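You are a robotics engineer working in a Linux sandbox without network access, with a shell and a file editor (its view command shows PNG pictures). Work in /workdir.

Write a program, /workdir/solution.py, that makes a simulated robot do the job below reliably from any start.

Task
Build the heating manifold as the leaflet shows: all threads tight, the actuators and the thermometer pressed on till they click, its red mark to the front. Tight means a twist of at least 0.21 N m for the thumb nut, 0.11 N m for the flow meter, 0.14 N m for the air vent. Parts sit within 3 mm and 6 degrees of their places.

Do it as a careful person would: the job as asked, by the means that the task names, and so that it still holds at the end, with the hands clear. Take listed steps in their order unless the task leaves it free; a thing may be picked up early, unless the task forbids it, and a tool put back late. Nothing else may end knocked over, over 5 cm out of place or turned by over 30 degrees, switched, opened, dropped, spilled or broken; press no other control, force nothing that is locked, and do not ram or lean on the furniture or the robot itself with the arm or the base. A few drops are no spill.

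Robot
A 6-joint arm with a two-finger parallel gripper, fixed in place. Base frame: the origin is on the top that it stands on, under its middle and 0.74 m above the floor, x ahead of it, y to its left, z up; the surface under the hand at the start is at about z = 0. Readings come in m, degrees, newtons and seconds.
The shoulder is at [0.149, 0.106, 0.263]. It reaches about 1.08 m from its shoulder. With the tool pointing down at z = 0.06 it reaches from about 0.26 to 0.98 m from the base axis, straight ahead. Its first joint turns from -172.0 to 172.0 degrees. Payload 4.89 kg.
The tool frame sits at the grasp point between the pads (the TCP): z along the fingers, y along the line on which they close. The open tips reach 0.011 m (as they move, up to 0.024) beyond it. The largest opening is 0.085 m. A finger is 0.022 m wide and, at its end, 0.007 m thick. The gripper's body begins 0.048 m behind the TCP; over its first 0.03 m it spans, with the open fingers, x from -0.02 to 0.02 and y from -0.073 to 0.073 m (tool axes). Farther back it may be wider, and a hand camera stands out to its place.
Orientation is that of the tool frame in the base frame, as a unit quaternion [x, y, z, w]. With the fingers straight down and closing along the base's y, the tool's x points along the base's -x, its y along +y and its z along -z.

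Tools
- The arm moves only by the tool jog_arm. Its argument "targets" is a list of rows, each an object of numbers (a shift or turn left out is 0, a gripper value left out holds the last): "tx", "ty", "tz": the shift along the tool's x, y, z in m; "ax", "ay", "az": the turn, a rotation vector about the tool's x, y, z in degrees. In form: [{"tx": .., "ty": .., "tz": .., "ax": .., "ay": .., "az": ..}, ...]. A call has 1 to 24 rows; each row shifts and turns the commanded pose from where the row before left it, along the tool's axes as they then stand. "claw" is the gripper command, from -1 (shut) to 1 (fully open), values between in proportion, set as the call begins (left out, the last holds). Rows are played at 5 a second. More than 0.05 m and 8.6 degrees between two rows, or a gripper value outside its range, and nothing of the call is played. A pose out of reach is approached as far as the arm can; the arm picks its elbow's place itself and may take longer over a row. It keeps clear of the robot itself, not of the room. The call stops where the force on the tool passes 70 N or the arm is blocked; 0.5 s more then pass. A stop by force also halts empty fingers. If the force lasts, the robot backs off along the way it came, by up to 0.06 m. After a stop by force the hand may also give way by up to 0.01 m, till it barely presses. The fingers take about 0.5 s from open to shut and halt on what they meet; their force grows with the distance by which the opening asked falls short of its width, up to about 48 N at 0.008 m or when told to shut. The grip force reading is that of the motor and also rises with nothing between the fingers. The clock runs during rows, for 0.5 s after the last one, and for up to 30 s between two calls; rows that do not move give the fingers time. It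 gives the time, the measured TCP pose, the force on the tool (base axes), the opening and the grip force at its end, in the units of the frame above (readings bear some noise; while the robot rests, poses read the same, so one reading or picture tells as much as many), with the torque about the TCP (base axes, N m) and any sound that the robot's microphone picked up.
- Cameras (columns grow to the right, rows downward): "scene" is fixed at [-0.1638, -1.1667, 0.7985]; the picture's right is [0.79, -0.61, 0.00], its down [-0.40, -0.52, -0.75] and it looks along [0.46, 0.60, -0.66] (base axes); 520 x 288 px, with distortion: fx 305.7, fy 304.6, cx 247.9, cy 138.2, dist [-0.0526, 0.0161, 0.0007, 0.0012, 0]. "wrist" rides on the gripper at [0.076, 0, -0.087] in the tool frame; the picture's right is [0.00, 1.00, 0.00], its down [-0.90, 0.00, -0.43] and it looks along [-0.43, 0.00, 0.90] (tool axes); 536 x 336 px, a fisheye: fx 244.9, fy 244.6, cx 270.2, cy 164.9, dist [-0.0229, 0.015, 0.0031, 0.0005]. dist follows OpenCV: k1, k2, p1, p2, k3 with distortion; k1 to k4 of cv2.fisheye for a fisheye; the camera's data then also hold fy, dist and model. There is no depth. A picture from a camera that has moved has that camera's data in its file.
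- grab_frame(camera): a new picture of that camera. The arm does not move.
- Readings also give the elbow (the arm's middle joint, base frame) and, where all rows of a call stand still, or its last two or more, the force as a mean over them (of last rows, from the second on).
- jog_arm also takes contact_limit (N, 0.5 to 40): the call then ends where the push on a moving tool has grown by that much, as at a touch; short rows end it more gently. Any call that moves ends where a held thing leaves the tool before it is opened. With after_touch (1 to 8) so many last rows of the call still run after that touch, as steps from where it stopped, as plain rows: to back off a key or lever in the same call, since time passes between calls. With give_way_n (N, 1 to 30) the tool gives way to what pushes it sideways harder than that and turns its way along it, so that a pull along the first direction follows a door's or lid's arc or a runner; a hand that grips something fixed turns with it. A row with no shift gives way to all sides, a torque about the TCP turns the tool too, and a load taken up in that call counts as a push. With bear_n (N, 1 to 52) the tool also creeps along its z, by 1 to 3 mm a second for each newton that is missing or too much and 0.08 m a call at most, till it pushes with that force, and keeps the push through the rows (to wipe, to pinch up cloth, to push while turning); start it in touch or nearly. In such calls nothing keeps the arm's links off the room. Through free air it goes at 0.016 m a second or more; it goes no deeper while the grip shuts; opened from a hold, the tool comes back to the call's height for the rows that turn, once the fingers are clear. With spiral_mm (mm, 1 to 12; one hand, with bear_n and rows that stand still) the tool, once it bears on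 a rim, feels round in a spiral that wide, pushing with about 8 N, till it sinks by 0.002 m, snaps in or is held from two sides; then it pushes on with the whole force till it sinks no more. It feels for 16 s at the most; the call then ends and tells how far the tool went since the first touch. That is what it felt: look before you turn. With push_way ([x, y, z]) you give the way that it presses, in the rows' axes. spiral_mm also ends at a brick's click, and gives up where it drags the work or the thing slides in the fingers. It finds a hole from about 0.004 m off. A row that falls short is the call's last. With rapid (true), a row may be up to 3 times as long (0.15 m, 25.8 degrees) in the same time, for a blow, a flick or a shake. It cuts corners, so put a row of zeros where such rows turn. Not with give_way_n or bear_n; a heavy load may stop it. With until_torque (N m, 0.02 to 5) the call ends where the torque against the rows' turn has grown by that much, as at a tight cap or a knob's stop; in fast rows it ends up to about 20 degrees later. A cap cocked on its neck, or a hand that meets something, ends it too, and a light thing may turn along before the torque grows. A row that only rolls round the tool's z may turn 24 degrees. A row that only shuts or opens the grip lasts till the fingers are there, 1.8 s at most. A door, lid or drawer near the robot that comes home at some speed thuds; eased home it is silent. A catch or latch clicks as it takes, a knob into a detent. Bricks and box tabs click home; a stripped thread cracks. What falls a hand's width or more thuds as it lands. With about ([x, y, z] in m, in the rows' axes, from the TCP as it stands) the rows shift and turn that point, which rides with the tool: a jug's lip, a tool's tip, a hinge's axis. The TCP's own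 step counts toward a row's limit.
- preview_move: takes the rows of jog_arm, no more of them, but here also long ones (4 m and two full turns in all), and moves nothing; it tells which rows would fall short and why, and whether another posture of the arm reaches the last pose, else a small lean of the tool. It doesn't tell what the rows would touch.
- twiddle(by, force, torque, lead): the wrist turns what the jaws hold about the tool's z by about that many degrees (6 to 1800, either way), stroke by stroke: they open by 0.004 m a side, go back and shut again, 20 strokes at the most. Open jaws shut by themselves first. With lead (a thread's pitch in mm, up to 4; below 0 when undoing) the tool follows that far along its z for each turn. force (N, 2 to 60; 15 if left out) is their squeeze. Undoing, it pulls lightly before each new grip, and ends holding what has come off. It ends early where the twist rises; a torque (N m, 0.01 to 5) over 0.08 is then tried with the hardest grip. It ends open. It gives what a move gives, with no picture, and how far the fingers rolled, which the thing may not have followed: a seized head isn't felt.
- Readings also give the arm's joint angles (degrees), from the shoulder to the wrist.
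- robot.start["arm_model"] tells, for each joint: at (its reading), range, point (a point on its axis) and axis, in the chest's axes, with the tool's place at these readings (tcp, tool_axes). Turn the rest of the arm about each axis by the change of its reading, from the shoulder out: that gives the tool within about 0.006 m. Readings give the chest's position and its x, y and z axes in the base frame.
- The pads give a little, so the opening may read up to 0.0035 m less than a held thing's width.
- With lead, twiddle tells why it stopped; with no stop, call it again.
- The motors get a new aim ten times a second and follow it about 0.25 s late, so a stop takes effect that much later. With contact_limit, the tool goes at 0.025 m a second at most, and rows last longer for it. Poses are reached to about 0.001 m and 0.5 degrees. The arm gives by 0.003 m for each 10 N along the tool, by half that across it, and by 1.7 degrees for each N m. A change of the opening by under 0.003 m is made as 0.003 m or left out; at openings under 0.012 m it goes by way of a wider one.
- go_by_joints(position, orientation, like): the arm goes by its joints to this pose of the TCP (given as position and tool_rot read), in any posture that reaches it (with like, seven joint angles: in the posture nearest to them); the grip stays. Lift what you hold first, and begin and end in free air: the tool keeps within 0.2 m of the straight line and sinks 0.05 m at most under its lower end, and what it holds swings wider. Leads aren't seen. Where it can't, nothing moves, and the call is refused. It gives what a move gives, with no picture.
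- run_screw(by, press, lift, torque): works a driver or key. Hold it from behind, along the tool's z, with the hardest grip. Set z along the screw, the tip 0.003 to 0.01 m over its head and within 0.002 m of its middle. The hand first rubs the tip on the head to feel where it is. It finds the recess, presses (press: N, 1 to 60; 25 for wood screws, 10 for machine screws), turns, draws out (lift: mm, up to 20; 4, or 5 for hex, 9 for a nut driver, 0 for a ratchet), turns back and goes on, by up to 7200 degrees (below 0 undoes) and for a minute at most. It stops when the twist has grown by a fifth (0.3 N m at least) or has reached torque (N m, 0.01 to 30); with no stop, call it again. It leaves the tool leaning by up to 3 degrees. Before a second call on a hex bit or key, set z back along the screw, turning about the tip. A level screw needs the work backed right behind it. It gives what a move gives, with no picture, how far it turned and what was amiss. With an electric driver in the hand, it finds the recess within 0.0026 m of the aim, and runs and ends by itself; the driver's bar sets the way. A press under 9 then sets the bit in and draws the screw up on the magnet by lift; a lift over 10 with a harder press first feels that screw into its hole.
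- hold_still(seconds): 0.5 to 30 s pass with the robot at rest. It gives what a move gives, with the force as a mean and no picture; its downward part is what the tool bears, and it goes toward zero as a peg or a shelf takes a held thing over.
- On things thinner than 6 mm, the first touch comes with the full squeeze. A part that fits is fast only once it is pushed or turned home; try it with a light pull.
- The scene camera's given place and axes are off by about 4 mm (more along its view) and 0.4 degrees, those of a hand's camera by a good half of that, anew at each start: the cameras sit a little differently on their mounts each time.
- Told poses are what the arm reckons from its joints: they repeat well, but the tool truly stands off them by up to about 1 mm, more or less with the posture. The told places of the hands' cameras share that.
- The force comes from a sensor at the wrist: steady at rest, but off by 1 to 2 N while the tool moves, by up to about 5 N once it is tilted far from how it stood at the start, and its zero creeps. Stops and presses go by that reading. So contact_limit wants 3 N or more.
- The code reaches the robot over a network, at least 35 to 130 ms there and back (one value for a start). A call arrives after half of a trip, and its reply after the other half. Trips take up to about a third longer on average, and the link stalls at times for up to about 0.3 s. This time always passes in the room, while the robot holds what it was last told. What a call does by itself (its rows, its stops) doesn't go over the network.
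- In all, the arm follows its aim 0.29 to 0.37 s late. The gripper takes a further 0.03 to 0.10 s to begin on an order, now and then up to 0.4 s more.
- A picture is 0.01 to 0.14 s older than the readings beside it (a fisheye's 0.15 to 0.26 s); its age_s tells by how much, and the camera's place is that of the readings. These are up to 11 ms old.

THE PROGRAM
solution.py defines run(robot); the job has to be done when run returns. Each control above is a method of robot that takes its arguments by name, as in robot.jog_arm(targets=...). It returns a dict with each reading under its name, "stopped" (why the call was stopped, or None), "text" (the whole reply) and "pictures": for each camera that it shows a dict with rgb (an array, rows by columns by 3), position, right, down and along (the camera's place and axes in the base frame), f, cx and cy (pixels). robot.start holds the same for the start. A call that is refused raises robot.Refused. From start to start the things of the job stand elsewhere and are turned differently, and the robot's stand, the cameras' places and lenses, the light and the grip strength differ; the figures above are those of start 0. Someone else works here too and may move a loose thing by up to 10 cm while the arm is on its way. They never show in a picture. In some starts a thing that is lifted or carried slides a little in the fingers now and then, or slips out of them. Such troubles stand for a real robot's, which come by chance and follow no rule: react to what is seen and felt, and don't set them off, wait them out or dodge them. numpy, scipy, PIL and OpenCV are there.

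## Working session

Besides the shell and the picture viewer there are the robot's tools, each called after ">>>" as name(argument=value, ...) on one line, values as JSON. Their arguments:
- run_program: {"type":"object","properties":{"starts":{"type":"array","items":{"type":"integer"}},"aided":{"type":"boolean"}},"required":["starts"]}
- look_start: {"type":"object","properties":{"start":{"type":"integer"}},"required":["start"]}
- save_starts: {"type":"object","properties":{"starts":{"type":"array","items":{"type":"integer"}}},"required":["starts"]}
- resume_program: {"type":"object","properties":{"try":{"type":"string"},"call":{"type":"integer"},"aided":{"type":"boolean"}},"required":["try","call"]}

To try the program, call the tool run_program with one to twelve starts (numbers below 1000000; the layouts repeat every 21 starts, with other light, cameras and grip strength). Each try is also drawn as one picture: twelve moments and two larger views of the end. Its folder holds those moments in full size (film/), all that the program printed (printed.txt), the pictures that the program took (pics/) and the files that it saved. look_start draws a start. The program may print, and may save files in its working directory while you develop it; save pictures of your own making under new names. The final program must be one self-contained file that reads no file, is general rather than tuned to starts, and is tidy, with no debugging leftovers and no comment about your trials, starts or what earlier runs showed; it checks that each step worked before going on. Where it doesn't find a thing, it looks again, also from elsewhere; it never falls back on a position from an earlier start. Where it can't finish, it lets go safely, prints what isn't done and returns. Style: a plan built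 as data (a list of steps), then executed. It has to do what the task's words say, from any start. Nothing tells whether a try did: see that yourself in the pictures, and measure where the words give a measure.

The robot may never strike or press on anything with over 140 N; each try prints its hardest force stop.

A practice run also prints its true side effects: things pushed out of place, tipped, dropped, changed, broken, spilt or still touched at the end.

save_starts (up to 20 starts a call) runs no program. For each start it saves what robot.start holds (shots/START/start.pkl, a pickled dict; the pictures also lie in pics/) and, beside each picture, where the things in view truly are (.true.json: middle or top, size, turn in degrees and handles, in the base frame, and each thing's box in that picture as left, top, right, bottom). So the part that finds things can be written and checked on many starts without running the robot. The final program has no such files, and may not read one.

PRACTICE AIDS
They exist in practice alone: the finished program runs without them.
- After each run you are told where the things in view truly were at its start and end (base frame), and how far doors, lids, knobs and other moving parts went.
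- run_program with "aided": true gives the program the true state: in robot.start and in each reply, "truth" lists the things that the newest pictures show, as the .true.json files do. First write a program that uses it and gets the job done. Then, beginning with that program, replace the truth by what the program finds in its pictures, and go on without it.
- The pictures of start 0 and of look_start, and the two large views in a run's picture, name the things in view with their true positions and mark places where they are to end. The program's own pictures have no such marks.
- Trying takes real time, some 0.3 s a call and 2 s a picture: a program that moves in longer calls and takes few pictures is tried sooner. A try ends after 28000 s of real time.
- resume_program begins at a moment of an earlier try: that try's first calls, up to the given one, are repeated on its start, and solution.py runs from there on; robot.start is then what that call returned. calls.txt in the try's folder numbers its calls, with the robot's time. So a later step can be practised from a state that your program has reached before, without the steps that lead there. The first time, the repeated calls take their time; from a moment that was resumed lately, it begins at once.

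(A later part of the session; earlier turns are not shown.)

```bash
cd /workdir; ls; ls src dev; wc -l src/*.py; cat src/00_head.py src/10_geometry.py src/20_models.py src/25_plan.py
```

```text
__pycache__
dev
pics
runs
shots
solution.py
src
start0
v
dev:
a.py
a1.py
ba.py
base.py
cal.pkl
cal.py
cam.py
cams004.pkl
data.py
dbg.py
drop.py
e.py
e1.py
e2.py
e3.py
e4.py
e5.py
e6.py
e7.py
e8.py
ed.py
f1.py
fit1.py
fit2.py
fit3.py
leaf.py
lg.sh
lib.py
meas.py
mk.sh
prev.py
sets.py
sheet.py
show.py
st.sh
sv.py
t1.py
t10.py
t11.py
t12.py
t13.py
t14.py
t15.py
t16.py
t16r.py
t2.py
t3.py
t4.py
t5.py
t6.py
t7.py
t8.py
t9.py
vw.py
x_spiral.py
x_touch.py

src:
00_head.py
10_geometry.py
20_models.py
25_plan.py
30_vision.py
35_bench.py
40_arm.py
50_planning.py
60_job.py
    12 src/00_head.py
   242 src/10_geometry.py
   115 src/20_models.py
    23 src/25_plan.py
   395 src/30_vision.py
   305 src/35_bench.py
   215 src/40_arm.py
   196 src/50_planning.py
   424 src/60_job.py
  1927 total
"""Builds the heating manifold as its leaflet shows."""
import contextlib
import copy
import functools
import itertools
import math
from collections import Counter, namedtuple

import cv2
import numpy as np
from scipy.spatial.transform import Rotation

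# ---------------------------------------------------------------- geometry
# Lengths are in mm and angles in degrees. A pose is a 4 x 4 matrix.

X, Y, Z = np.eye(3)
RED, BLUE, BRASS, GREY, ANY, WOOD = range(6)


def unit(v):
    return v / np.maximum(np.linalg.norm(v, axis=-1, keepdims=True), 1e-9)


def wrap(angle):
    return (angle + 180.0) % 360.0 - 180.0


def turn(vector):
    """Rotation matrix of a rotation vector."""
    return cv2.Rodrigues(np.radians(np.asarray(vector, float)))[0]


def turn_of(R):
    return Rotation.from_matrix(R).as_rotvec(degrees=True)


def angle_between(a, b):
    return math.degrees(math.acos(np.clip(unit(a) @ unit(b), -1, 1)))


def swing(a, b):
    """The least rotation that takes direction a to direction b."""
    axis = np.cross(a, b)
    if np.linalg.norm(axis) < 1e-9:
        axis = np.cross(a, X if abs(unit(a)[0]) < 0.9 else Y)
    return turn(unit(axis) * angle_between(a, b))


def heading(v):
    return math.degrees(math.atan2(v[1], v[0]))


def pose(p=(0, 0, 0), R=None):
    T = np.eye(4)
    T[:3, 3] = p
    if R is not None:
        T[:3, :3] = R
    return T


def flat(x, y, z, yaw=0.0):
    return pose((x, y, z), turn(Z * yaw))


def inverse(T):
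    return pose(-T[:3, :3].T @ T[:3, 3], T[:3, :3].T)


def apply(T, points):
    return np.asarray(points, float) @ T[:3, :3].T + T[:3, 3]


def shifted(T, shift):
    return pose(T[:3, 3] + shift, T[:3, :3])


def nudged(T, step):
    """T after a shift and a turn about its own origin, both in the outer frame's axes."""
    return pose(T[:3, 3] + step[:3], turn(step[3:6]) @ T[:3, :3])


def spread(a, b, gap):
    """Evenly spaced values strictly between a and b."""
    n = max(1, round(abs(b - a) / gap))
    return a + (np.arange(n) + 0.5) * (b - a) / n


def lattice(*ranges):
    """The points with whole coordinates in a box."""
    return np.array(list(itertools.product(*(range(low, high + 1) for low, high in ranges))), float)


def slab(origin, rays, low, high):
    """Where rays enter and leave the layer low..high of one coordinate."""
    rays = np.where(np.abs(rays) < 1e-9, 1e-9, rays)
    a, b = (low - origin) / rays, (high - origin) / rays
    return np.minimum(a, b), np.maximum(a, b)


class Block:
    """A box. With drawn=False it hides and blocks things but lends no edges to a fit."""

    def __init__(self, xs, ys, zs, paint=ANY, drawn=True, at=None):
        self.low = np.array([min(xs), min(ys), min(zs)], float)
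        self.high = np.array([max(xs), max(ys), max(zs)], float)
        self.paint, self.drawn = paint, drawn
        self.at = np.eye(4) if at is None else at

    def distance(self, points):
        out = np.maximum(self.low - points, points - self.high)
        return np.linalg.norm(np.maximum(out, 0), axis=-1) + np.minimum(out.max(-1), 0)

    def entry(self, eye, rays, shrink):
        shrink = np.minimum(shrink, (self.high - self.low) / 2)
        near, far = slab(eye, rays, self.low + shrink, self.high - shrink)
        near, far = near.max(-1), far.min(-1)
        return np.where((near < far) & (far > 0), near, np.inf)

    def edges(self, eye, gap):
        points, tangents = [], []
        for k in range(3):
            if self.high[k] - self.low[k] < 2:
                continue
            along = spread(self.low[k] + 0.7, self.high[k] - 0.7, gap)
            i, j = (k + 1) % 3, (k + 2) % 3
            for a in {self.low[i], self.high[i]}:
                for b in {self.low[j], self.high[j]}:
                    line = np.empty((len(along), 3))
                    line[:, k], line[:, i], line[:, j] = along, a, b
                    points.append(line)
                    tangents.append(np.tile(np.eye(3)[k], (len(along), 1)))
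        return np.vstack(points), np.vstack(tangents)

    def skin(self, gap):
        ticks = [np.linspace(a, b, max(2, math.ceil((b - a) / gap) + 1)) for a, b in zip(self.low, self.high)]
        grid = np.stack(np.meshgrid(*ticks), -1).reshape(-1, 3)
        return grid[self.distance(grid) > -1e-6]


class Round:
    """A cylinder or tube along z. rims tells which of its two ends show as edges."""

    def __init__(self, radius, zs, paint=ANY, bore=0.0, rims=(True, True), drawn=True, at=None):
        self.radius, self.bore, self.zs = radius, bore, zs
        self.low, self.high = np.array([-radius, -radius, zs[0]]), np.array([radius, radius, zs[1]])
        self.paint, self.rims, self.drawn = paint, rims, drawn
        self.at = np.eye(4) if at is None else at

    def distance(self, points):
        side = np.hypot(points[..., 0], points[..., 1]) - self.radius
        end = np.maximum(self.zs[0] - points[..., 2], points[..., 2] - self.zs[1])
        return np.hypot(np.maximum(side, 0), np.maximum(end, 0)) + np.minimum(np.maximum(side, end), 0)

    def entry(self, eye, rays, shrink):
        a = rays[:, 0] ** 2 + rays[:, 1] ** 2 + 1e-12
        middle = -(rays[:, :2] @ eye[:2]) / a
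        miss = eye[:2] @ eye[:2] - a * middle ** 2
        near, far = slab(eye[2], rays[:, 2], self.zs[0] + shrink, self.zs[1] - shrink)
        half = np.sqrt(np.maximum((self.radius - shrink) ** 2 - miss, 0) / a)
        near, far = np.maximum(near, middle - half), np.minimum(far, middle + half)
        if self.bore and shrink >= 0:
            half = np.sqrt(np.maximum((self.bore + shrink) ** 2 - miss, 0) / a)
            near = np.where(np.abs(near - middle) < half, middle + half, near)
        return np.where((near < far) & (far > 0), near, np.inf)

    def edges(self, eye, gap):
        points, tangents = [np.empty((0, 3))], [np.empty((0, 3))]
        for z, shows in zip(self.zs, self.rims):
            for radius in (self.radius, self.bore):
                if shows and radius:
                    a = spread(0, 2 * np.pi, min(gap / radius, 0.4))
                    points.append(np.c_[radius * np.cos(a), radius * np.sin(a), np.full(len(a), z)])
                    tangents.append(np.c_[-np.sin(a), np.cos(a), 0 * a])
        off = math.hypot(eye[0], eye[1])
        if off > self.radius + 1 and self.zs[1] - self.zs[0] > 2.5:
            zs = spread(*self.zs, gap)
            for side in (-1, 1):
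                a = math.atan2(eye[1], eye[0]) + side * math.acos(self.radius / off)
                points.append(np.c_[np.tile([self.radius * math.cos(a), self.radius * math.sin(a)], (len(zs), 1)), zs])
                tangents.append(np.tile(Z, (len(zs), 1)))
        return np.vstack(points), np.vstack(tangents)

    def skin(self, gap):
        a = spread(0, 2 * np.pi, min(gap / self.radius, 0.5))
        zs = np.linspace(*self.zs, max(2, math.ceil((self.zs[1] - self.zs[0]) / gap) + 1))
        return np.vstack([np.c_[self.radius * np.cos(a), self.radius * np.sin(a), np.full(len(a), z)] for z in zs])


def placed(solids, T, drawn=True):
    """Copies of the solids, carried along by T."""
    out = [copy.copy(solid) for solid in solids]
    for solid in out:
        solid.at, solid.drawn = T @ solid.at, solid.drawn and drawn
    return out


def skin_of(solids, gap):
    return np.vstack([apply(solid.at, solid.skin(gap)) for solid in solids])


def first_hit(solids, eye, rays, shrink=0.0):
    """For each ray, how far off the first solid is and its index (-1 for none)."""
    depth, index = np.full(len(rays), np.inf), np.full(len(rays), -1)
    for k, solid in enumerate(solids):
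        R = solid.at[:3, :3]
        t = solid.entry((eye - solid.at[:3, 3]) @ R, rays @ R, shrink)
        index[t < depth] = k
        depth = np.minimum(depth, t)
    return depth, index


class Crowd:
    """Many solids, with quick ways to single out those that matter."""

    def __init__(self, solids):
        self.solids = list(solids)
        middles = np.array([apply(solid.at, (solid.low + solid.high) / 2) for solid in self.solids])
        halves = np.array([np.abs(solid.at[:3, :3]) @ (solid.high - solid.low) / 2 for solid in self.solids])
        self.low, self.high = middles - halves, middles + halves

    def _gaps(self, low, high):
        """For each solid, a lower bound on its distance from a box."""
        return np.linalg.norm(np.maximum(np.maximum(self.low - high, low - self.high), 0), axis=-1)

    def in_line(self, eye, point, radius):
        """The solids that may show in front of or behind a ball."""
        line = point + np.arange(-np.linalg.norm(point - eye), 120, 20)[:, None, None] * unit(point - eye)
        return [self.solids[k] for k in np.flatnonzero(self._gaps(line, line).min(0) < radius + 10)]

    def _distances(self, k, points):
        solid = self.solids[k]
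        return solid.distance((points - solid.at[:3, 3]) @ solid.at[:3, :3])

    def room(self, points):
        """For each point, its distance from the nearest solid."""
        return np.min([self._distances(k, points) for k in range(len(self.solids))], axis=0)

    def tops(self, points, below):
        """For each point, the top of the highest solid over or under it that ends below some height."""
        heights = np.zeros(len(points))
        near = np.all((self.low < points.max(0))[:, :2] & (self.high > points.min(0))[:, :2], axis=1)
        for k in np.flatnonzero(near & (self.high[:, 2] < below)):
            over = self._distances(k, points * (1, 1, 0) + Z * self.high[k, 2]) < 0.2
            heights = np.maximum(heights, over * self.high[k, 2])
        return heights

    def clearance(self, points, enough):
        """The least distance between the points and the solids, up to enough."""
        gaps = self._gaps(points.min(0), points.max(0))
        for k in np.argsort(gaps):
            if gaps[k] > max(enough, 0):
                break
            enough = min(enough, self._distances(k, points).min())
        return enough
# ---------------------------------------------------------------- the things
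# The kit's frame lies on the table under the plate's middle, x to the back, y to the left.

def tip_reach(opening):
    """How far the finger tips reach beyond the TCP."""
    return math.sqrt(57.5 ** 2 - (opening / 2 - 5.5) ** 2) - 32.7


def hand_solids(opening, with_camera=True):
    """The hand in the tool frame."""
    y, tip = opening / 2, tip_reach(opening)
    solids = [Block((-20, 20), (-38, 38), (-80, -48))]
    for s in (-1, 1):
        solids += [Block((-11, 11), (s * y, s * (y + 7.5)), (tip - 38, tip)),
                   Block((-7, 7), (s * y, s * (y + 13)), (tip - 38, tip - 6.5)),
                   Block((-19, 19), (s * y, s * (y + 16)), (-50, tip - 38)),
                   Block((-14, 14), (s * y, s * (y + 32)), (tip - 60, tip - 42)),
                   Block((-19, 19), (s * 20, s * max(66, y + 32)), (-92, tip - 58))]
    if with_camera:
        solids += [Round(40, (-290, -78)), Block((62, 100), (-20, 20), (-120, -80)), Block((-58, -35), (-22, 22), (-128, -82))]
    return solids


BOARD_TOP, CRADLE_TOP, BAR_HEIGHT = 12.0, 35.0, 36.0
CIRCUITS = (25, -25, -75)
TABLE = Block((-430, 362), (-610, 630), (-30, 0))
BOARD = Block((-168, 168), (-430, 448), (0, BOARD_TOP))
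RACK = Block((-150, 150), (-209.5, -181.5), (BOARD_TOP, 27), WOOD)
LEAFLET = Block((0, 130), (-200, 225), (0, 315), at=pose((175, 0, 0), turn(Y * 30)))
BERTHS = np.array([(7, 244.5, 47), (7, 324.5, 47)])
CRADLES = [Block((x + e * 102, x + e * 126), (y + a, y + b), (BOARD_TOP, top), WOOD)
           for x, y, z in BERTHS for e in (-1, 1) for a, b, top in ((-27, -19, z), (-19, 19, CRADLE_TOP), (19, 27, z))]
ROBOT_STAND = [Block((-100, 152), (-219, 132), (64, 102)), Round(105, (0, 64)), Round(30, (100, 900), at=pose((-60, -180, 0)))]


def plate_solids():
    solids = [Block((-94.5, 94.5), (-150, 150), (BOARD_TOP, 16), GREY)]
    for e, paint in ((-1, BLUE), (1, RED)):
        solids += [Block((e * 77, e * 91.3), (-30, 30), (16, 16.01), paint),
                   Block((-71.8, 71.8), (e * 103.2, e * 144.8), (16, 41.2), GREY),
                   Block((-26, 26), (e * 103.2, e * 127), (41.2, 61.3), GREY),
                   Round(3.9, (61.3, 97), GREY, at=pose((0, e * 115, 0)))]
        for f in (-1, 1):
            solids += [Block((e * 63.8, e * 72.1), (f * 103.2, f * 127), (41.2, 52.6), paint),
                       Block((e * 24, e * 31.4), (f * 136.4, f * 145), (41.2, 51), paint),
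                       Block((e * 58.5, e * 66), (f * 136.4, f * 145), (41.2, 51), paint)]
    return solids


def bar_solids(paint, first_port, other_ports):
    """A bar lies along x with its union toward +x."""
    lengthwise = pose((0, 0, 18), turn(Y * 90))
    solids = [Block((-135, 135), (-18, 18), (3, 33)), Block((-135, 135), (-15, 15), (0, BAR_HEIGHT), GREY),
              Block((-86.5, 86.5), (-18.05, 18.05), (14.1, 21.9), paint),
              Round(14, (135, 161), BRASS, drawn=False, at=lengthwise), Round(12, (-141, -135), BRASS, drawn=False, at=lengthwise)]
    solids += [Block((x - 1.7, x + 1.7), (-15.05, 15.05), (30, BAR_HEIGHT + 0.05), paint) for x in (-98.4, 96.3)]
    solids += placed(first_port, pose((75, 0, BAR_HEIGHT)))
    for x in CIRCUITS:
        solids += placed(other_ports, pose((x, 0, BAR_HEIGHT))) + placed(OUTLET, pose((x, 0, 0)))
    return solids


class Kind:
    """A sort of part, in a frame at the middle of its foot.

    The fingers close along its y, on the stretch hold = (width, from z, to z). symmetry is the least
    turn about z that leaves it alike (0: any); a reversible part is the same upside down. marks are
    regions whose colour tells which way round it lies. It is gripped by asking for squeeze less than its
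    width, fitted with the hand leaning by most_lean at the most, and may be put down at the tilts in rests."""

    def __init__(self, name, solids, paint, hold, symmetry=0, reversible=False, in_rack=None, marks=(), squeeze=9, most_lean=62, rests=(0,)):
        self.name, self.solids, self.paint, self.hold = name, solids, paint, hold
        self.symmetry, self.reversible, self.in_rack = symmetry, reversible, in_rack
        self.squeeze, self.most_lean, self.rests = squeeze, most_lean, rests
        self.skin = skin_of(solids, 5)
        low, high = self.skin.min(0), self.skin.max(0)
        self.long = high[0] - low[0] > 100
        self.middle = np.array([0, 0, (max(low[2], 0) + high[2]) / 2])
        self.radius = np.linalg.norm(self.skin - self.middle, axis=1).max()
        self.halo = Block(*zip(low - 4, high + 4)).skin(np.prod(high - low + 8) ** (1 / 3) / 10)
        self.probes = np.vstack([self.halo] + [apply(s.at, (s.low + s.high) / 4 + s.skin(12) / 2) for s in solids if s.paint in (RED, BLUE)]
                                + [mark.skin(3) for mark in marks])
        self.paints = np.array([solid.paint for solid in solids] + [paint])


PLATE = Kind("base plate", plate_solids(), GREY, None, symmetry=360)
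BOSS = [Round(11.1, (0, 10), BRASS, bore=8.8)]
VALVE = [Round(14.3, (0, 10), BRASS), Round(12.2, (10, 12), BRASS, rims=(False, True)), Round(1.5, (12, 15), GREY, drawn=False)]
OUTLET = [Round(15, (-8, 0), BRASS, drawn=False), Round(13.2, (-18, -8), BRASS, rims=(True, False))]
UNION = [Block((146, 158), (-7, 7), (14, 24))]
POCKET = [Round(8.9, (0, 15.7), BRASS, bore=5.5)]
FLOW_BAR = Kind("flow bar", bar_solids(RED, POCKET, BOSS), GREY, (36, 13, 33), symmetry=360, marks=UNION, rests=(0, 35, 122))
RETURN_BAR = Kind("return bar", bar_solids(BLUE, BOSS, VALVE), GREY, (36, 13, 33), symmetry=360, marks=UNION, rests=(0, 35, 122))
BARS = (FLOW_BAR, RETURN_BAR)
STRAP = Kind("clamp strap", [Block((-67, 67), (-12, 12), (12.5, 12.5), GREY), Round(4.1, (12.5, 12.51), GREY, rims=(False, True)),
                             Block((-67, 67), (-12, 12), (8, 12.4), GREY, drawn=False)]
             + [Block((e * 64, e * 67), (-12, 12), (0, 8), drawn=False) for e in (-1, 1)], GREY, (24, 3, 12.5), symmetry=180)
NUT = Kind("thumb nut", [Round(8, (0, 6), BRASS, bore=3.8), Round(14.9, (6, 16), BRASS, bore=3.8)], BRASS, (29.5, 6.5, 16),
           most_lean=22, rests=(0, 15, 30, 60, 90, 180))
METER = Kind("flow meter", [Round(8, (0, 8), BRASS, drawn=False), Round(10, (8, 15), BRASS, drawn=False), Round(10.7, (15, 32), GREY),
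                            Round(7, (32, 52), GREY, rims=(False, False)), Round(7, (52, 61), rims=(False, True))], GREY, (21.4, 23, 32),
             in_rack=19, most_lean=3, rests=(0, 90))
LOCK_RING = Kind("lock ring", [Round(15, (0, 22), RED, bore=12.3)], RED, (30, 7, 22), reversible=True, squeeze=5, rests=(0, 15, 90))
VENT = Kind("air vent", [Round(8, (0, 8), BRASS), Round(10.3, (8, 16), BRASS, drawn=False), Round(15, (16, 47.6), BRASS),
                         Round(12.8, (47.6, 50), BRASS, rims=(False, True)), Round(4.3, (50, 58), GREY)], BRASS, (30, 31, 47.6),
            in_rack=19, most_lean=3, rests=(0, 90))
THERMOMETER = Kind("thermometer", [Round(5, (0, 14.5), BRASS), Round(20, (14.5, 25)), Round(18.6, (24, 25.2), GREY, rims=(False, True)),
                                   Round(1.5, (25, 25.4), rims=(False, True))], GREY, (40, 16, 25.2),
                   symmetry=360, in_rack=15, most_lean=22, rests=(44, 60, 75, 180))
ADAPTER = Kind("adapter ring", [Round(21.6, (0, 3), GREY, bore=14.9), Round(17.4, (3, 12), GREY, bore=14.9)], GREY, (34.8, 4.5, 12),
               squeeze=5, most_lean=22, rests=(0, 15, 30, 45, 60, 70, 180))
RINGS = (LOCK_RING, ADAPTER)
ACTUATOR = Kind("valve actuator", [Round(21.7, (0, 16), GREY), Round(21.7, (16, 43), GREY, rims=(False, False)),
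                                   Round(19.2, (43, 47.4), GREY, rims=(False, True)), Round(8.6, (47.4, 50.6), BLUE)], GREY, (43.4, 26, 43),
                most_lean=52, rests=(0, 15, 90))
# ---------------------------------------------------------------- the plan
# A step brings a part to its seat, given in the frame of its host. Coming down, the part meets what it
# goes over at the height entry above the seat and comes to a halt at halt; from there it may have to be
# screwed or pressed home.

Step = namedtuple("Step", "kind host seat entry halt finish", defaults=(0, None))
Screw = namedtuple("Screw", "lead torque")
Press = namedtuple("Press", "forces")
CLICK = Press((32, 42, 52))

PLAN = [
    Step(FLOW_BAR, PLATE, flat(45, 0, 41.2, 90), entry=20),
    Step(RETURN_BAR, PLATE, flat(-45, 0, 41.2, 90), entry=20),
    *[Step(STRAP, PLATE, flat(0, y, 69.2), entry=22) for y in (115, -115)],
    *[Step(NUT, PLATE, flat(0, y, 82), entry=15, halt=7.5, finish=Screw(1.25, 0.36)) for y in (115, -115)],
    *[Step(METER, FLOW_BAR, flat(x, 0, 39), entry=7, halt=6, finish=Screw(2, 0.24)) for x in CIRCUITS],
    *[Step(LOCK_RING, FLOW_BAR, flat(x, 0, 36), entry=65) for x in CIRCUITS],
    Step(VENT, RETURN_BAR, flat(75, 0, 39), entry=7, halt=6, finish=Screw(2, 0.28)),
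    Step(THERMOMETER, FLOW_BAR, flat(75, 0, 39.7, 90), entry=12, halt=11, finish=CLICK),
    *[Step(ADAPTER, RETURN_BAR, flat(x, 0, 36), entry=15) for x in CIRCUITS],
    *[Step(ACTUATOR, RETURN_BAR, flat(x, 0, 40), entry=11, halt=2, finish=CLICK) for x in CIRCUITS],
]
PARTS = Counter(step.kind for step in PLAN)
```

```bash
cd /workdir; cat src/30_vision.py
```

```text
# ---------------------------------------------------------------- seeing

class View:
    """A picture with its camera. mount corrects the camera's told place, in the camera's axes, and gains its colour cast."""

    def __init__(self, picture, mount, gains, tool, opening):
        self.rgb = picture["rgb"]
        u, _, v = np.linalg.svd(np.array([picture["right"], picture["down"], picture["along"]], float).T)
        self.told = pose(np.array(picture["position"]) * 1000, u @ v)
        self.focal = np.array([picture["f"], picture["fy"]], float)
        self.centre = np.array([picture["cx"], picture["cy"]], float)
        self.lens = np.array(picture["dist"], float)
        self.tool, self.of_changes = tool, False
        self.remount(mount)
        self.usable = self._usable(opening)
        self.rebalance(gains)

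    def remount(self, mount):
        self.T = self.told @ mount
        self.eye = self.T[:3, 3]

    def rebalance(self, gains):
        r, g, b = cv2.split(np.float32(np.minimum(self.rgb * gains, 255)))
        self.tones = np.dstack([0.3 * r + 0.55 * g + 0.15 * b, 1.2 * (r - g), 1.5 * (g - b)])
        self.dimness = 10 + 0.3 * np.median(self.tones[self.usable > 0, 0])
        scale = np.float32(self.usable / (self.tones[..., 0] + self.dimness))[..., None]
        self.slopes = [cv2.Sobel(self.tones, -1, dx, 1 - dx, scale=1 / 8) * scale for dx in (1, 0)]
        self.paints = self._paints(*(cv2.GaussianBlur(c, (0, 0), 0.6) for c in (r, g, b)))
        steepest = cv2.dilate(np.linalg.norm(np.dstack(self.slopes), axis=-1), np.ones((7, 7)))
        self.crisp = np.clip(steepest / 0.04 - 0.5, 0, 1)[..., None]  # a glare on the wood is grey too, but has no edges
        self.may_be = self.paints.copy()  # brass in a glare shows white
        self.may_be[..., BRASS] = np.maximum(self.paints[..., BRASS], np.clip((self.tones[..., 0] - 200) / 30, 0, 0.8))

    def _usable(self, opening):
        """Pixels that show the room, not the lens's rim or the hand."""
        mask = np.zeros(self.rgb.shape[:2], np.uint8)
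        mask[3:-3, 3:-3] = 1
        v, u = np.indices(mask.shape)
        mask[np.hypot(u - self.centre[0], v - self.centre[1]) > 1.04 * self.focal[0]] = 0
        mask[self.shadow(placed(hand_solids(opening, with_camera=False), self.tool))] = 0
        return mask

    def shadow(self, solids):
        """The pixels that some solids take up."""
        mask = np.zeros(self.rgb.shape[:2], np.uint8)
        for solid in solids:
            corners = self.project(apply(solid.at, solid.skin(max(12, np.max(solid.high - solid.low) / 8))))
            cv2.fillConvexPoly(mask, cv2.convexHull(np.round(corners).astype(np.int32)), 1)
        return cv2.dilate(mask, np.ones((5, 5), np.uint8)) > 0

    def _usual(self, image, share):
        """What an image of values from 0 to 1 mostly is around each pixel, but at least a share of what it is on wood."""
        wood = max(np.percentile(image[self.usable > 0], 70), 0.2)
        coarse = np.where(self.usable > 0, image, wood)[2::4, 2::4]
        around = cv2.medianBlur(np.uint8(np.clip(coarse, 0, 1) * 255), 25).astype(np.float32) / 255
        return np.maximum(cv2.resize(around, image.shape[::-1]), share * wood)

    def _paints(self, r, g, b):
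        """How surely each pixel is red, blue, brass or grey (white and black too), as against the wood around it."""
        warmth, light = (r - b) / (r + 12), r / 255
        wood = self._usual(warmth, 0.6)
        red = np.clip(((r - g) / (r + 12) - 0.6 * wood - 0.15) / 0.15, 0, 1)
        blue = np.clip(((b - r) / (b + 12) - 0.15) / 0.15, 0, 1)
        brass = np.clip(((g - b) / (g + 12) - 0.7 * wood - 0.11) / 0.12, 0, 1 - red)
        grey = np.maximum((0.85 - warmth / wood) / 0.35, (0.55 - light / self._usual(light, 0.2)) / 0.15)
        return np.dstack([red, blue, brass, np.clip(grey, 0, (1 - red - brass) * (1 - blue))]).astype(np.float32)

    def without(self, earlier, distance):
        """This view with its colours blanked wherever an earlier one from the same place shows the same."""
        rays = self.rays(np.dstack(np.indices(self.usable.shape)[::-1]))
        old = earlier.sample(earlier.tones, earlier.project(self.eye + distance * rays)).reshape(self.tones.shape)
        off = np.linalg.norm(self.tones - np.clip(self.tones, cv2.erode(old, None), cv2.dilate(old, None)), axis=-1) / (old[..., 0] + self.dimness)
        view = copy.copy(self)
        view.of_changes, view.changed = True, cv2.morphologyEx(np.float32(cv2.medianBlur(off, 3) > 0.06), cv2.MORPH_CLOSE, np.ones((5, 5)))
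        view.paints = view.may_be = self.may_be * view.changed[..., None]
        return view

    def looks_on(self, block, frame):
        """The pixels whose rays meet the top of a block."""
        v, u = np.mgrid[2:self.rgb.shape[0]:4, 2:self.rgb.shape[1]:4]
        rays = self.rays(np.c_[u.ravel(), v.ravel()]) @ frame[:3, :3]
        hit = np.isfinite(block.entry(apply(inverse(frame), self.eye), rays, 10.0))
        return cv2.resize(np.uint8(hit.reshape(u.shape)), self.rgb.shape[1::-1], interpolation=cv2.INTER_NEAREST)

    def project(self, points, T=None):
        T = self.T if T is None else T
        x, y, z = np.moveaxis((points - T[:3, 3]) @ T[:3, :3], -1, 0)
        k, r = self.lens, np.hypot(x, y) + 1e-9
        a = np.minimum(np.arctan2(r, z), 1.5)
        a2 = a * a
        scale = a * (1 + a2 * (k[0] + a2 * (k[1] + a2 * (k[2] + a2 * k[3])))) / r
        return np.stack([x * scale, y * scale], -1) * self.focal + self.centre

    def rays(self, pixels):
        plain = ((np.asarray(pixels, float) - self.centre) / self.focal).reshape(-1, 1, 2)
        plain = cv2.fisheye.undistortPoints(plain, np.eye(3), self.lens).reshape(-1, 2)
        return unit(np.c_[plain, np.ones(len(plain))]) @ self.T[:3, :3].T

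    def sample(self, image, pixels):
        """The image's values at an array of pixel positions (0 outside)."""
        where = np.asarray(pixels, np.float32).reshape(-1, 2)
        count = len(where)
        where = np.vstack([where, np.zeros((-count % 512 or 512, 2), np.float32)]).reshape(-1, 512, 2)
        values = cv2.remap(image, where, None, cv2.INTER_LINEAR)
        return values.reshape(-1, *image.shape[2:])[:count].reshape(np.shape(pixels)[:-1] + image.shape[2:])

    def shows(self, points):
        return self.sample(self.usable, self.project(points)) > 0


class Outline:
    """The edges of a model that one view should show, and how strong the picture's edges are near them."""
    STEP = 0.5

    def __init__(self, view, solids, T, reach, gap, cover=()):
        self.view = view
        eye = apply(inverse(T), view.eye)
        points, tangents = [], []
        for solid in solids:
            if solid.drawn:
                p, t = solid.edges(apply(inverse(solid.at), eye), gap)
                points.append(apply(solid.at, p))
                tangents.append(t @ solid.at[:3, :3].T)
        points, tangents = np.vstack(points), np.vstack(tangents)
        keep = np.flatnonzero(view.shows(apply(T, points)))
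        rays, depth = unit(points[keep] - eye), np.linalg.norm(points[keep] - eye, axis=1)
        seen = first_hit(solids, eye, rays, 0.15)[0] > depth - 0.5
        seen &= first_hit(cover, view.eye, rays @ T[:3, :3].T, -1.0)[0] > depth - 4
        self.keep = keep = keep[seen]
        self.points = points[keep]
        self.pixels = view.project(apply(T, self.points))
        along = unit(view.project(apply(T, self.points + 0.1 * tangents[keep])) - self.pixels)
        self.normals = along[:, ::-1] * (1, -1)
        self.offsets = np.arange(-reach, reach + 0.01, self.STEP)
        across = np.arange(-reach - 0.5, reach + 0.51, self.STEP)
        grid = self.pixels[:, None] + across[:, None] * self.normals[:, None]
        tones = sum(view.sample(view.tones, grid + side * along[:, None]) for side in (-1, 0, 1)) / 3
        self.change = np.linalg.norm(tones[:, 2:] - tones[:, :-2], axis=-1) / (tones[:, 1:-1, 0] + view.dimness)
        self.change *= view.sample(view.usable, grid[:, 1:-1])

    def misses(self, T, camera=None):
        """How far, across the edges, the model at T lies from where this outline was drawn."""
        return np.sum((self.view.project(apply(T, self.points), camera) - self.pixels) * self.normals, -1)

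    def merits(self, T, shifts):
        """For each shift of the model at T, how much of the outline then lies on edges of the picture."""
        pixels = self.view.project(apply(T, self.points) + shifts[:, None])
        across = sum(self.view.sample(self.view.slopes[k], pixels) * self.normals[:, k, None] for k in (0, 1))
        change = np.sum(across ** 2, axis=-1)
        return np.sum(change / (change + 0.1 ** 2), axis=1)

    def peaks(self):
        """The picture's edges on each normal: their offsets and weights (0 where there is none)."""
        before, here, after = self.change[:, :-2], self.change[:, 1:-1], self.change[:, 2:]
        bend = np.minimum(before - 2 * here + after, -1e-6)
        offsets = self.offsets[1:-1] + self.STEP * np.clip(0.5 * (before - after) / bend, -0.5, 0.5)
        return offsets, (here > before) * (here >= after) * here ** 2 / (here ** 2 + 0.05 ** 2)

    def matches(self, misses, width):
        """The edge that each point is drawn to from where it lies now, and the weight of that match."""
        offsets, weights = self.peaks()
        weights = weights * np.exp(-0.5 * ((offsets - misses[:, None]) / width) ** 2)
        rows, best = np.arange(len(weights)), weights.argmax(1)
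        return offsets[rows, best], weights[rows, best]


def solve(outlines, misses_of, sigma, widths, start=None):
    """Finds the parameters that lay the outlines on the pictures' edges.

    misses_of(x) gives each outline's misses; sigma is how far each parameter may be from start."""
    sigma = np.asarray(sigma, float)
    free = np.flatnonzero(sigma)
    start = np.zeros(len(sigma)) if start is None else start
    x, now = np.zeros(len(sigma)), np.concatenate(misses_of(np.zeros(len(sigma))))
    slopes = np.stack([(np.concatenate(misses_of(np.eye(len(sigma))[k] * 0.05)) - now) / 0.05 for k in free], 1)
    for width in widths:
        misses = misses_of(x)
        found = [outline.matches(m, width) for outline, m in zip(outlines, misses)]
        errors = np.concatenate([f[0] for f in found]) - np.concatenate(misses)
        weights = np.concatenate([f[1] for f in found])
        prior = sigma[free] ** -2.0
        normal = slopes.T @ (weights[:, None] * slopes) + np.diag(prior)
        x[free] += np.linalg.solve(normal, slopes.T @ (weights * errors) - prior * (x - start)[free])
    return x


def calibrate(views, T):
    """Fits the plate's place and the camera's true mount together, from views at several rolls."""
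    mount = np.eye(4)
    for reach, widths in ((7, (4, 3, 2)), (3, (1.5, 1, 1)), (2, (0.8, 0.7, 0.6))):
        outlines = [Outline(view, PLATE.solids, T, reach, 3) for view in views]

        def misses_of(x):
            return [outline.misses(nudged(T, x[:6]), view.T @ nudged(np.eye(4), x[6:12] + np.r_[x[12 + 3 * k:15 + 3 * k], 0, 0, 0]))
                    for k, (view, outline) in enumerate(zip(views, outlines))]

        told = np.r_[np.zeros(6), -mount[:3, 3], -turn_of(mount[:3, :3]), np.zeros(3 * len(views))]
        x = solve(outlines, misses_of, [5, 5, 0.1, 0, 0, 1] + [1, 1, 1, 0.1, 0.1, 0.1] + [0.08] * 3 * len(views), widths, told)
        T, mount = nudged(T, x[:6]), mount @ nudged(np.eye(4), x[6:12])
        for view in views:
            view.remount(mount)
    return T, mount


def white_balance(views, T):
    """The gains for red, green and blue that give the plate at T its own grey."""
    points = apply(T, np.mgrid[-60:61:5, -80:81:5, 16:17].reshape(3, -1).T)
    colours = np.vstack([view.sample(view.rgb, view.project(points))[view.shows(points)] for view in views]) + 0.5
    colours = colours[colours.max(1) <= np.percentile(colours.max(1), 60)]
    gains = (0.96, 1, 1.025) / np.mean(colours / colours[:, 1:2], axis=0)
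    return gains / gains.min()


class Sighting:
    """Lays the model of one kind of part on some views, near a given place."""

    def __init__(self, views, kind, near, others, most=2):
        self.kind, self.others, self.gap = kind, others, 4 if kind.long else 2.5
        middle = apply(near, kind.middle)
        shares = {view: view.shows(apply(near, kind.halo[::7])).mean() for view in views}
        views = [view for view in views if shares[view] > 0.3]
        self.views = sorted(views, key=lambda view: np.sum((view.eye - middle) ** 2 * (2, 2, 1)) / shares[view] ** 3 / (1 + view.of_changes))[:most]
        self.covers = [others.in_line(view.eye, middle, kind.radius + 10) for view in self.views]

    def _outlines(self, T, reach):
        return [Outline(view, self.kind.solids, T, reach, self.gap, cover) for view, cover in zip(self.views, self.covers)]

    def fit(self, T, sigma, reaches=(6, 2.5), axes=np.eye(3)):
        """The pose near T that suits the pictures' edges; sigma holds three shifts and three turns in the given axes."""
        middle, total = pose(self.kind.middle), np.zeros(6)
        for reach in reaches if self.views else ():
            def moved(x):
                return nudged(T @ middle, np.r_[axes @ x[:3], axes @ x[3:]]) @ inverse(middle)

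            outlines = self._outlines(T, reach)
            x = solve(outlines, lambda x: [o.misses(moved(x)) for o in outlines], sigma, reach * np.array([0.55, 0.4, 0.3]), -total)
            T, total = moved(x), total + x
        return T

    def likeliest(self, T, shifts, count):
        """T at those few of some shifts where the pictures have the most edges along the part's."""
        merits, picks = sum((outline.merits(T, shifts) for outline in self._outlines(T, 1)), -1e-6 * np.linalg.norm(shifts, axis=1)), []
        for _ in range(count):
            picks.append(shifts[merits.argmax()])
            merits[np.linalg.norm(shifts - picks[-1], axis=1) < 1.9] = -1
        return [shifted(T, shift) for shift in picks]

    def settle(self, T, sigma, reach):
        """The best fit within some reach of T on its level."""
        starts = self.likeliest(T, lattice((-reach, reach), (-reach, reach), (0, 0)), 3)
        return max((self.fit(start, sigma, (3, 2)) for start in starts), key=self.score)

    def sweep(self, T, reach):
        """As settle, for something large whose turn is only roughly known."""
        coarse, shifts = copy.copy(self), 3 * lattice((-reach // 3, reach // 3), (-reach // 3, reach // 3), (0, 0))
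        coarse.gap = 16
        starts = [coarse.likeliest(T @ flat(0, 0, 0, yaw), shifts, 1)[0] for yaw in range(-16, 17, 2)]
        return max((coarse.fit(start, (3, 3, 0, 0, 0, 2), (4, 2.5)) for start in starts), key=coarse.edge_match)

    def _colour_match(self, T, shifts):
        """For each shift of T: how well the part's colours fill its shape and end at its border."""
        right, judged = 0.0, 10.0
        points, middle = apply(T, self.kind.probes), apply(T, self.kind.middle)
        for view, cover in zip(self.views, self.covers):
            eye, rays = apply(inverse(T), view.eye), unit(points - view.eye)
            depth, index = first_hit(self.kind.solids, eye, rays @ T[:3, :3], 0.8)
            around = first_hit(self.kind.solids, eye, rays @ T[:3, :3], -2.0)[1] < 0
            counts = (around | (index >= 0)) & (self.kind.paints[index] != ANY) & (first_hit(cover, view.eye, rays)[0] >= depth - 4)
            pixels = view.project(points[counts]) + (view.project(middle + shifts) - view.project(middle))[:, None]
            seen = view.sample(view.usable, pixels)
            inside, outside = (seen * view.sample(paints, pixels)[:, np.arange(counts.sum()), self.kind.paints[index[counts]]]
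                               for paints in (view.may_be, view.paints))
            right = right + inside @ ~around[counts]
            judged = judged + (0.2 + 0.8 * seen) @ ~around[counts] + outside @ around[counts]
        return right / judged * np.ones(len(shifts))

    def align(self, T, reach, axes=(X, Y)):
        """The best colour match, and the pose for it, among shifts of T along two axes."""
        steps = np.linspace(-reach, reach, 9)
        shifts = (steps[:, None, None] * axes[0] + steps[:, None] * axes[1]).reshape(-1, 3)
        match = self._colour_match(T, shifts) - 1e-3 * np.linalg.norm(shifts, axis=1)
        return match.max(), shifted(T, shifts[match.argmax()])

    def changed_share(self, T):
        """How much of what should show of the part at T has changed, in a view of changes."""
        view, points = self.views[0], apply(T, self.kind.probes)
        rays = unit(points - view.eye)
        depth, index = first_hit(self.kind.solids, apply(inverse(T), view.eye), rays @ T[:3, :3], 0.8)
        shows = (index >= 0) & (first_hit(self.covers[0], view.eye, rays)[0] >= depth - 4) & view.shows(points)
        return view.sample(view.changed, view.project(points[shows])).sum() / (shows.sum() + 1)

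    def edge_match(self, T):
        """How well the pictures show the part's edges at T, from 0 to 1."""
        return np.concatenate([[0.0] * 3] + [o.matches(np.zeros(len(o.points)), 0.7)[1] for o in self._outlines(T, 2)]).mean()

    def score(self, T):
        """How well the views bear the part out at T, from 0 to 1, by its colours and its edges."""
        return (self._colour_match(T, np.zeros((1, 3)))[0] + self.edge_match(T)) / 2

    def score_by_edges(self, T):
        """As score, with the edges counting for more than the colours."""
        return (self.score(T) + self.edge_match(T)) / 2


def fit_held(view, kind, T, tip):
    """The pose of a held part that was at T, but may have slid or tipped between the fingers."""
    sighting, axes = Sighting([view], kind, T, Crowd(ROBOT_STAND)), view.tool[:3, :3]
    pivot, found = view.tool @ pose(Z * (tip - 4)), []
    for by in (0, -6, 6, -13, 13):
        tipped = pivot @ pose(R=turn(Y * by)) @ inverse(pivot) @ T
        for start in [tipped] + sighting.likeliest(tipped, lattice((-7, 7), (-1, 1), (-5, 15)) @ axes.T, 3):
            fitted = sighting.fit(start, (1, 0.7, 1, 0.1, 0.7, 0.1), (3, 2), axes)
            x, _, z = (start - tipped)[:3, 3] @ axes
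            found.append((sighting.edge_match(fitted) - 0.015 * abs(x) - 0.015 * min(abs(z), 4) - 0.1 * (by != 0), fitted))
    return max(found, key=lambda pair: pair[0])[1]


def toward_mark(view, T):
    """The thermometer's pose, turned about its stem so that x points from the hub to the red mark; None if they don't show."""
    grid = np.dstack(np.mgrid[-18:18.1:0.25, -18:18.1:0.25])
    points = apply(T, np.dstack([grid, grid[..., 0] * 0 + THERMOMETER.hold[2]]))
    tones = view.sample(view.tones, view.project(points))
    light, red = tones[..., 0], tones[..., 1] / (tones[..., 0] + view.dimness)

    def within(point, radius):
        return np.linalg.norm(grid - point, axis=-1) < radius

    def blob(image, size, where, radius):
        smooth = cv2.GaussianBlur(image, (0, 0), 4 * size) * where
        weights = np.maximum(image - smooth.max() / 2, 0) * within(grid.reshape(-1, 2)[smooth.argmax()], radius) + 1e-9
        return np.tensordot(weights, grid, 2) / weights.sum(), smooth.max()

    hub = blob(np.median(light) - light - np.maximum(tones[..., 1], 0), 0.8, within(0, 5), 2.5)[0]
    mark, redness = blob(red - np.median(red), 1.5, within(hub, 14) & ~within(hub, 7), 7.5)
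    if redness < 0.06 or abs(np.linalg.norm(mark - hub) - 11) > 1.5 or not view.shows(points[within(mark, 4)]).all():
        return None
    return T @ flat(0, 0, 0, heading(mark - hub))


class Chart:
    """The colours that views agree on over a level of some frame; with crisp, only those near an edge."""

    def __init__(self, views, weights, frame, extent, height, cell, crisp=False):
        self.frame, self.height, self.cell = frame, height, cell
        self.xs, self.ys = np.meshgrid(np.arange(*extent[0], cell), np.arange(*extent[1], cell), indexing="ij")
        points = apply(frame, np.dstack([self.xs, self.ys, self.xs * 0 + height]))
        total, seen = 0.0, 0.01
        for view, weight in zip(views, weights):
            pixels = view.project(points).astype(np.float32)
            steep = unit(np.float32(view.eye - points))[..., 2:] ** 5
            weight = cv2.remap(weight, pixels, None, cv2.INTER_NEAREST) * steep
            paints = cv2.remap(view.paints * view.crisp if crisp else view.paints, pixels, None, cv2.INTER_LINEAR)
            total, seen = total + weight * paints, seen + weight
        self.paints = total / seen

    def spots(self, paint):
        """Small patches of one colour, as rows of score, x, y, z and yaw."""
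        near, wide = (cv2.GaussianBlur(self.paints[..., paint], (0, 0), size / self.cell) for size in (10, 25))
        scores = near - wide
        i, j = np.nonzero((scores > 0.1) & (scores >= cv2.dilate(scores, np.ones((5, 5)))))
        return np.c_[scores[i, j], self.xs[i, j], self.ys[i, j], i * 0 + self.height, i * 0]

    def shapes(self, kind):
        """Places and turns where the colours suit a long part seen from above, as rows like those of spots."""
        top = kind.halo[kind.halo[:, 2] == kind.halo[:, 2].max()]
        probes = np.vstack([top * (0.93, 0.75, 1), top[::2] * (1.1, 1.3, 1)])
        index = first_hit(kind.solids, Z * 5000, unit(probes - Z * 5000))[1]
        groups = np.where(index < 0, -1, kind.paints[index])
        worth = [(-1 if g < 0 else 1 if g == kind.paint else 0.4) / np.sum(groups == g) for g in groups]
        pad, size = math.ceil(1.4 * kind.radius / self.cell), math.ceil(20 / self.cell)
        level = np.pad(self.paints, ((pad, pad), (pad, pad), (0, 1)))
        i, j = np.nonzero(cv2.blur(self.paints[..., kind.paint] + self.paints[..., BRASS], (size, size)) > 0.5)
        cells = np.ravel_multi_index((i, j, 0 * i), level.shape)[:, None]
        found = []
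        for yaw in range(0, kind.symmetry, 6):
            di, dj = np.round(probes @ turn(Z * yaw)[:2].T / self.cell).astype(int).T + pad
            scores = level.take(cells + np.ravel_multi_index((di, dj, kind.paints[index]), level.shape)) @ np.float32(worth)
            found.append(np.c_[scores, self.xs[i, j], self.ys[i, j], i * 0 + self.height, i * 0 + yaw][scores > 0.2])
        return np.vstack(found)

    def best(self, rows, count, length=25, width=25):
        """The poses of the best rows, no two within that length and width of each other at about one height."""
        places = []
        while len(rows) and len(places) < count:
            row = rows[rows[:, 0].argmax()]
            places.append(self.frame @ flat(*row[1:]))
            rows = rows[np.any(np.abs((rows[:, 1:4] - row[1:4]) @ turn(Z * row[4])) > (length, width, 40), axis=1)]
        return places


def unexplained(view, solids, within=1):
    """For each colour, the pixels where it can't be owed to one of the solids."""
    solids = [] if view.of_changes else solids
    free = view.usable * within * ~view.shadow([solid for solid in solids if solid.paint == ANY])
    return np.dstack([free * ~view.shadow([s for s in solids if s.paint == paint]) for paint in range(ANY)]).astype(np.float32)
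```

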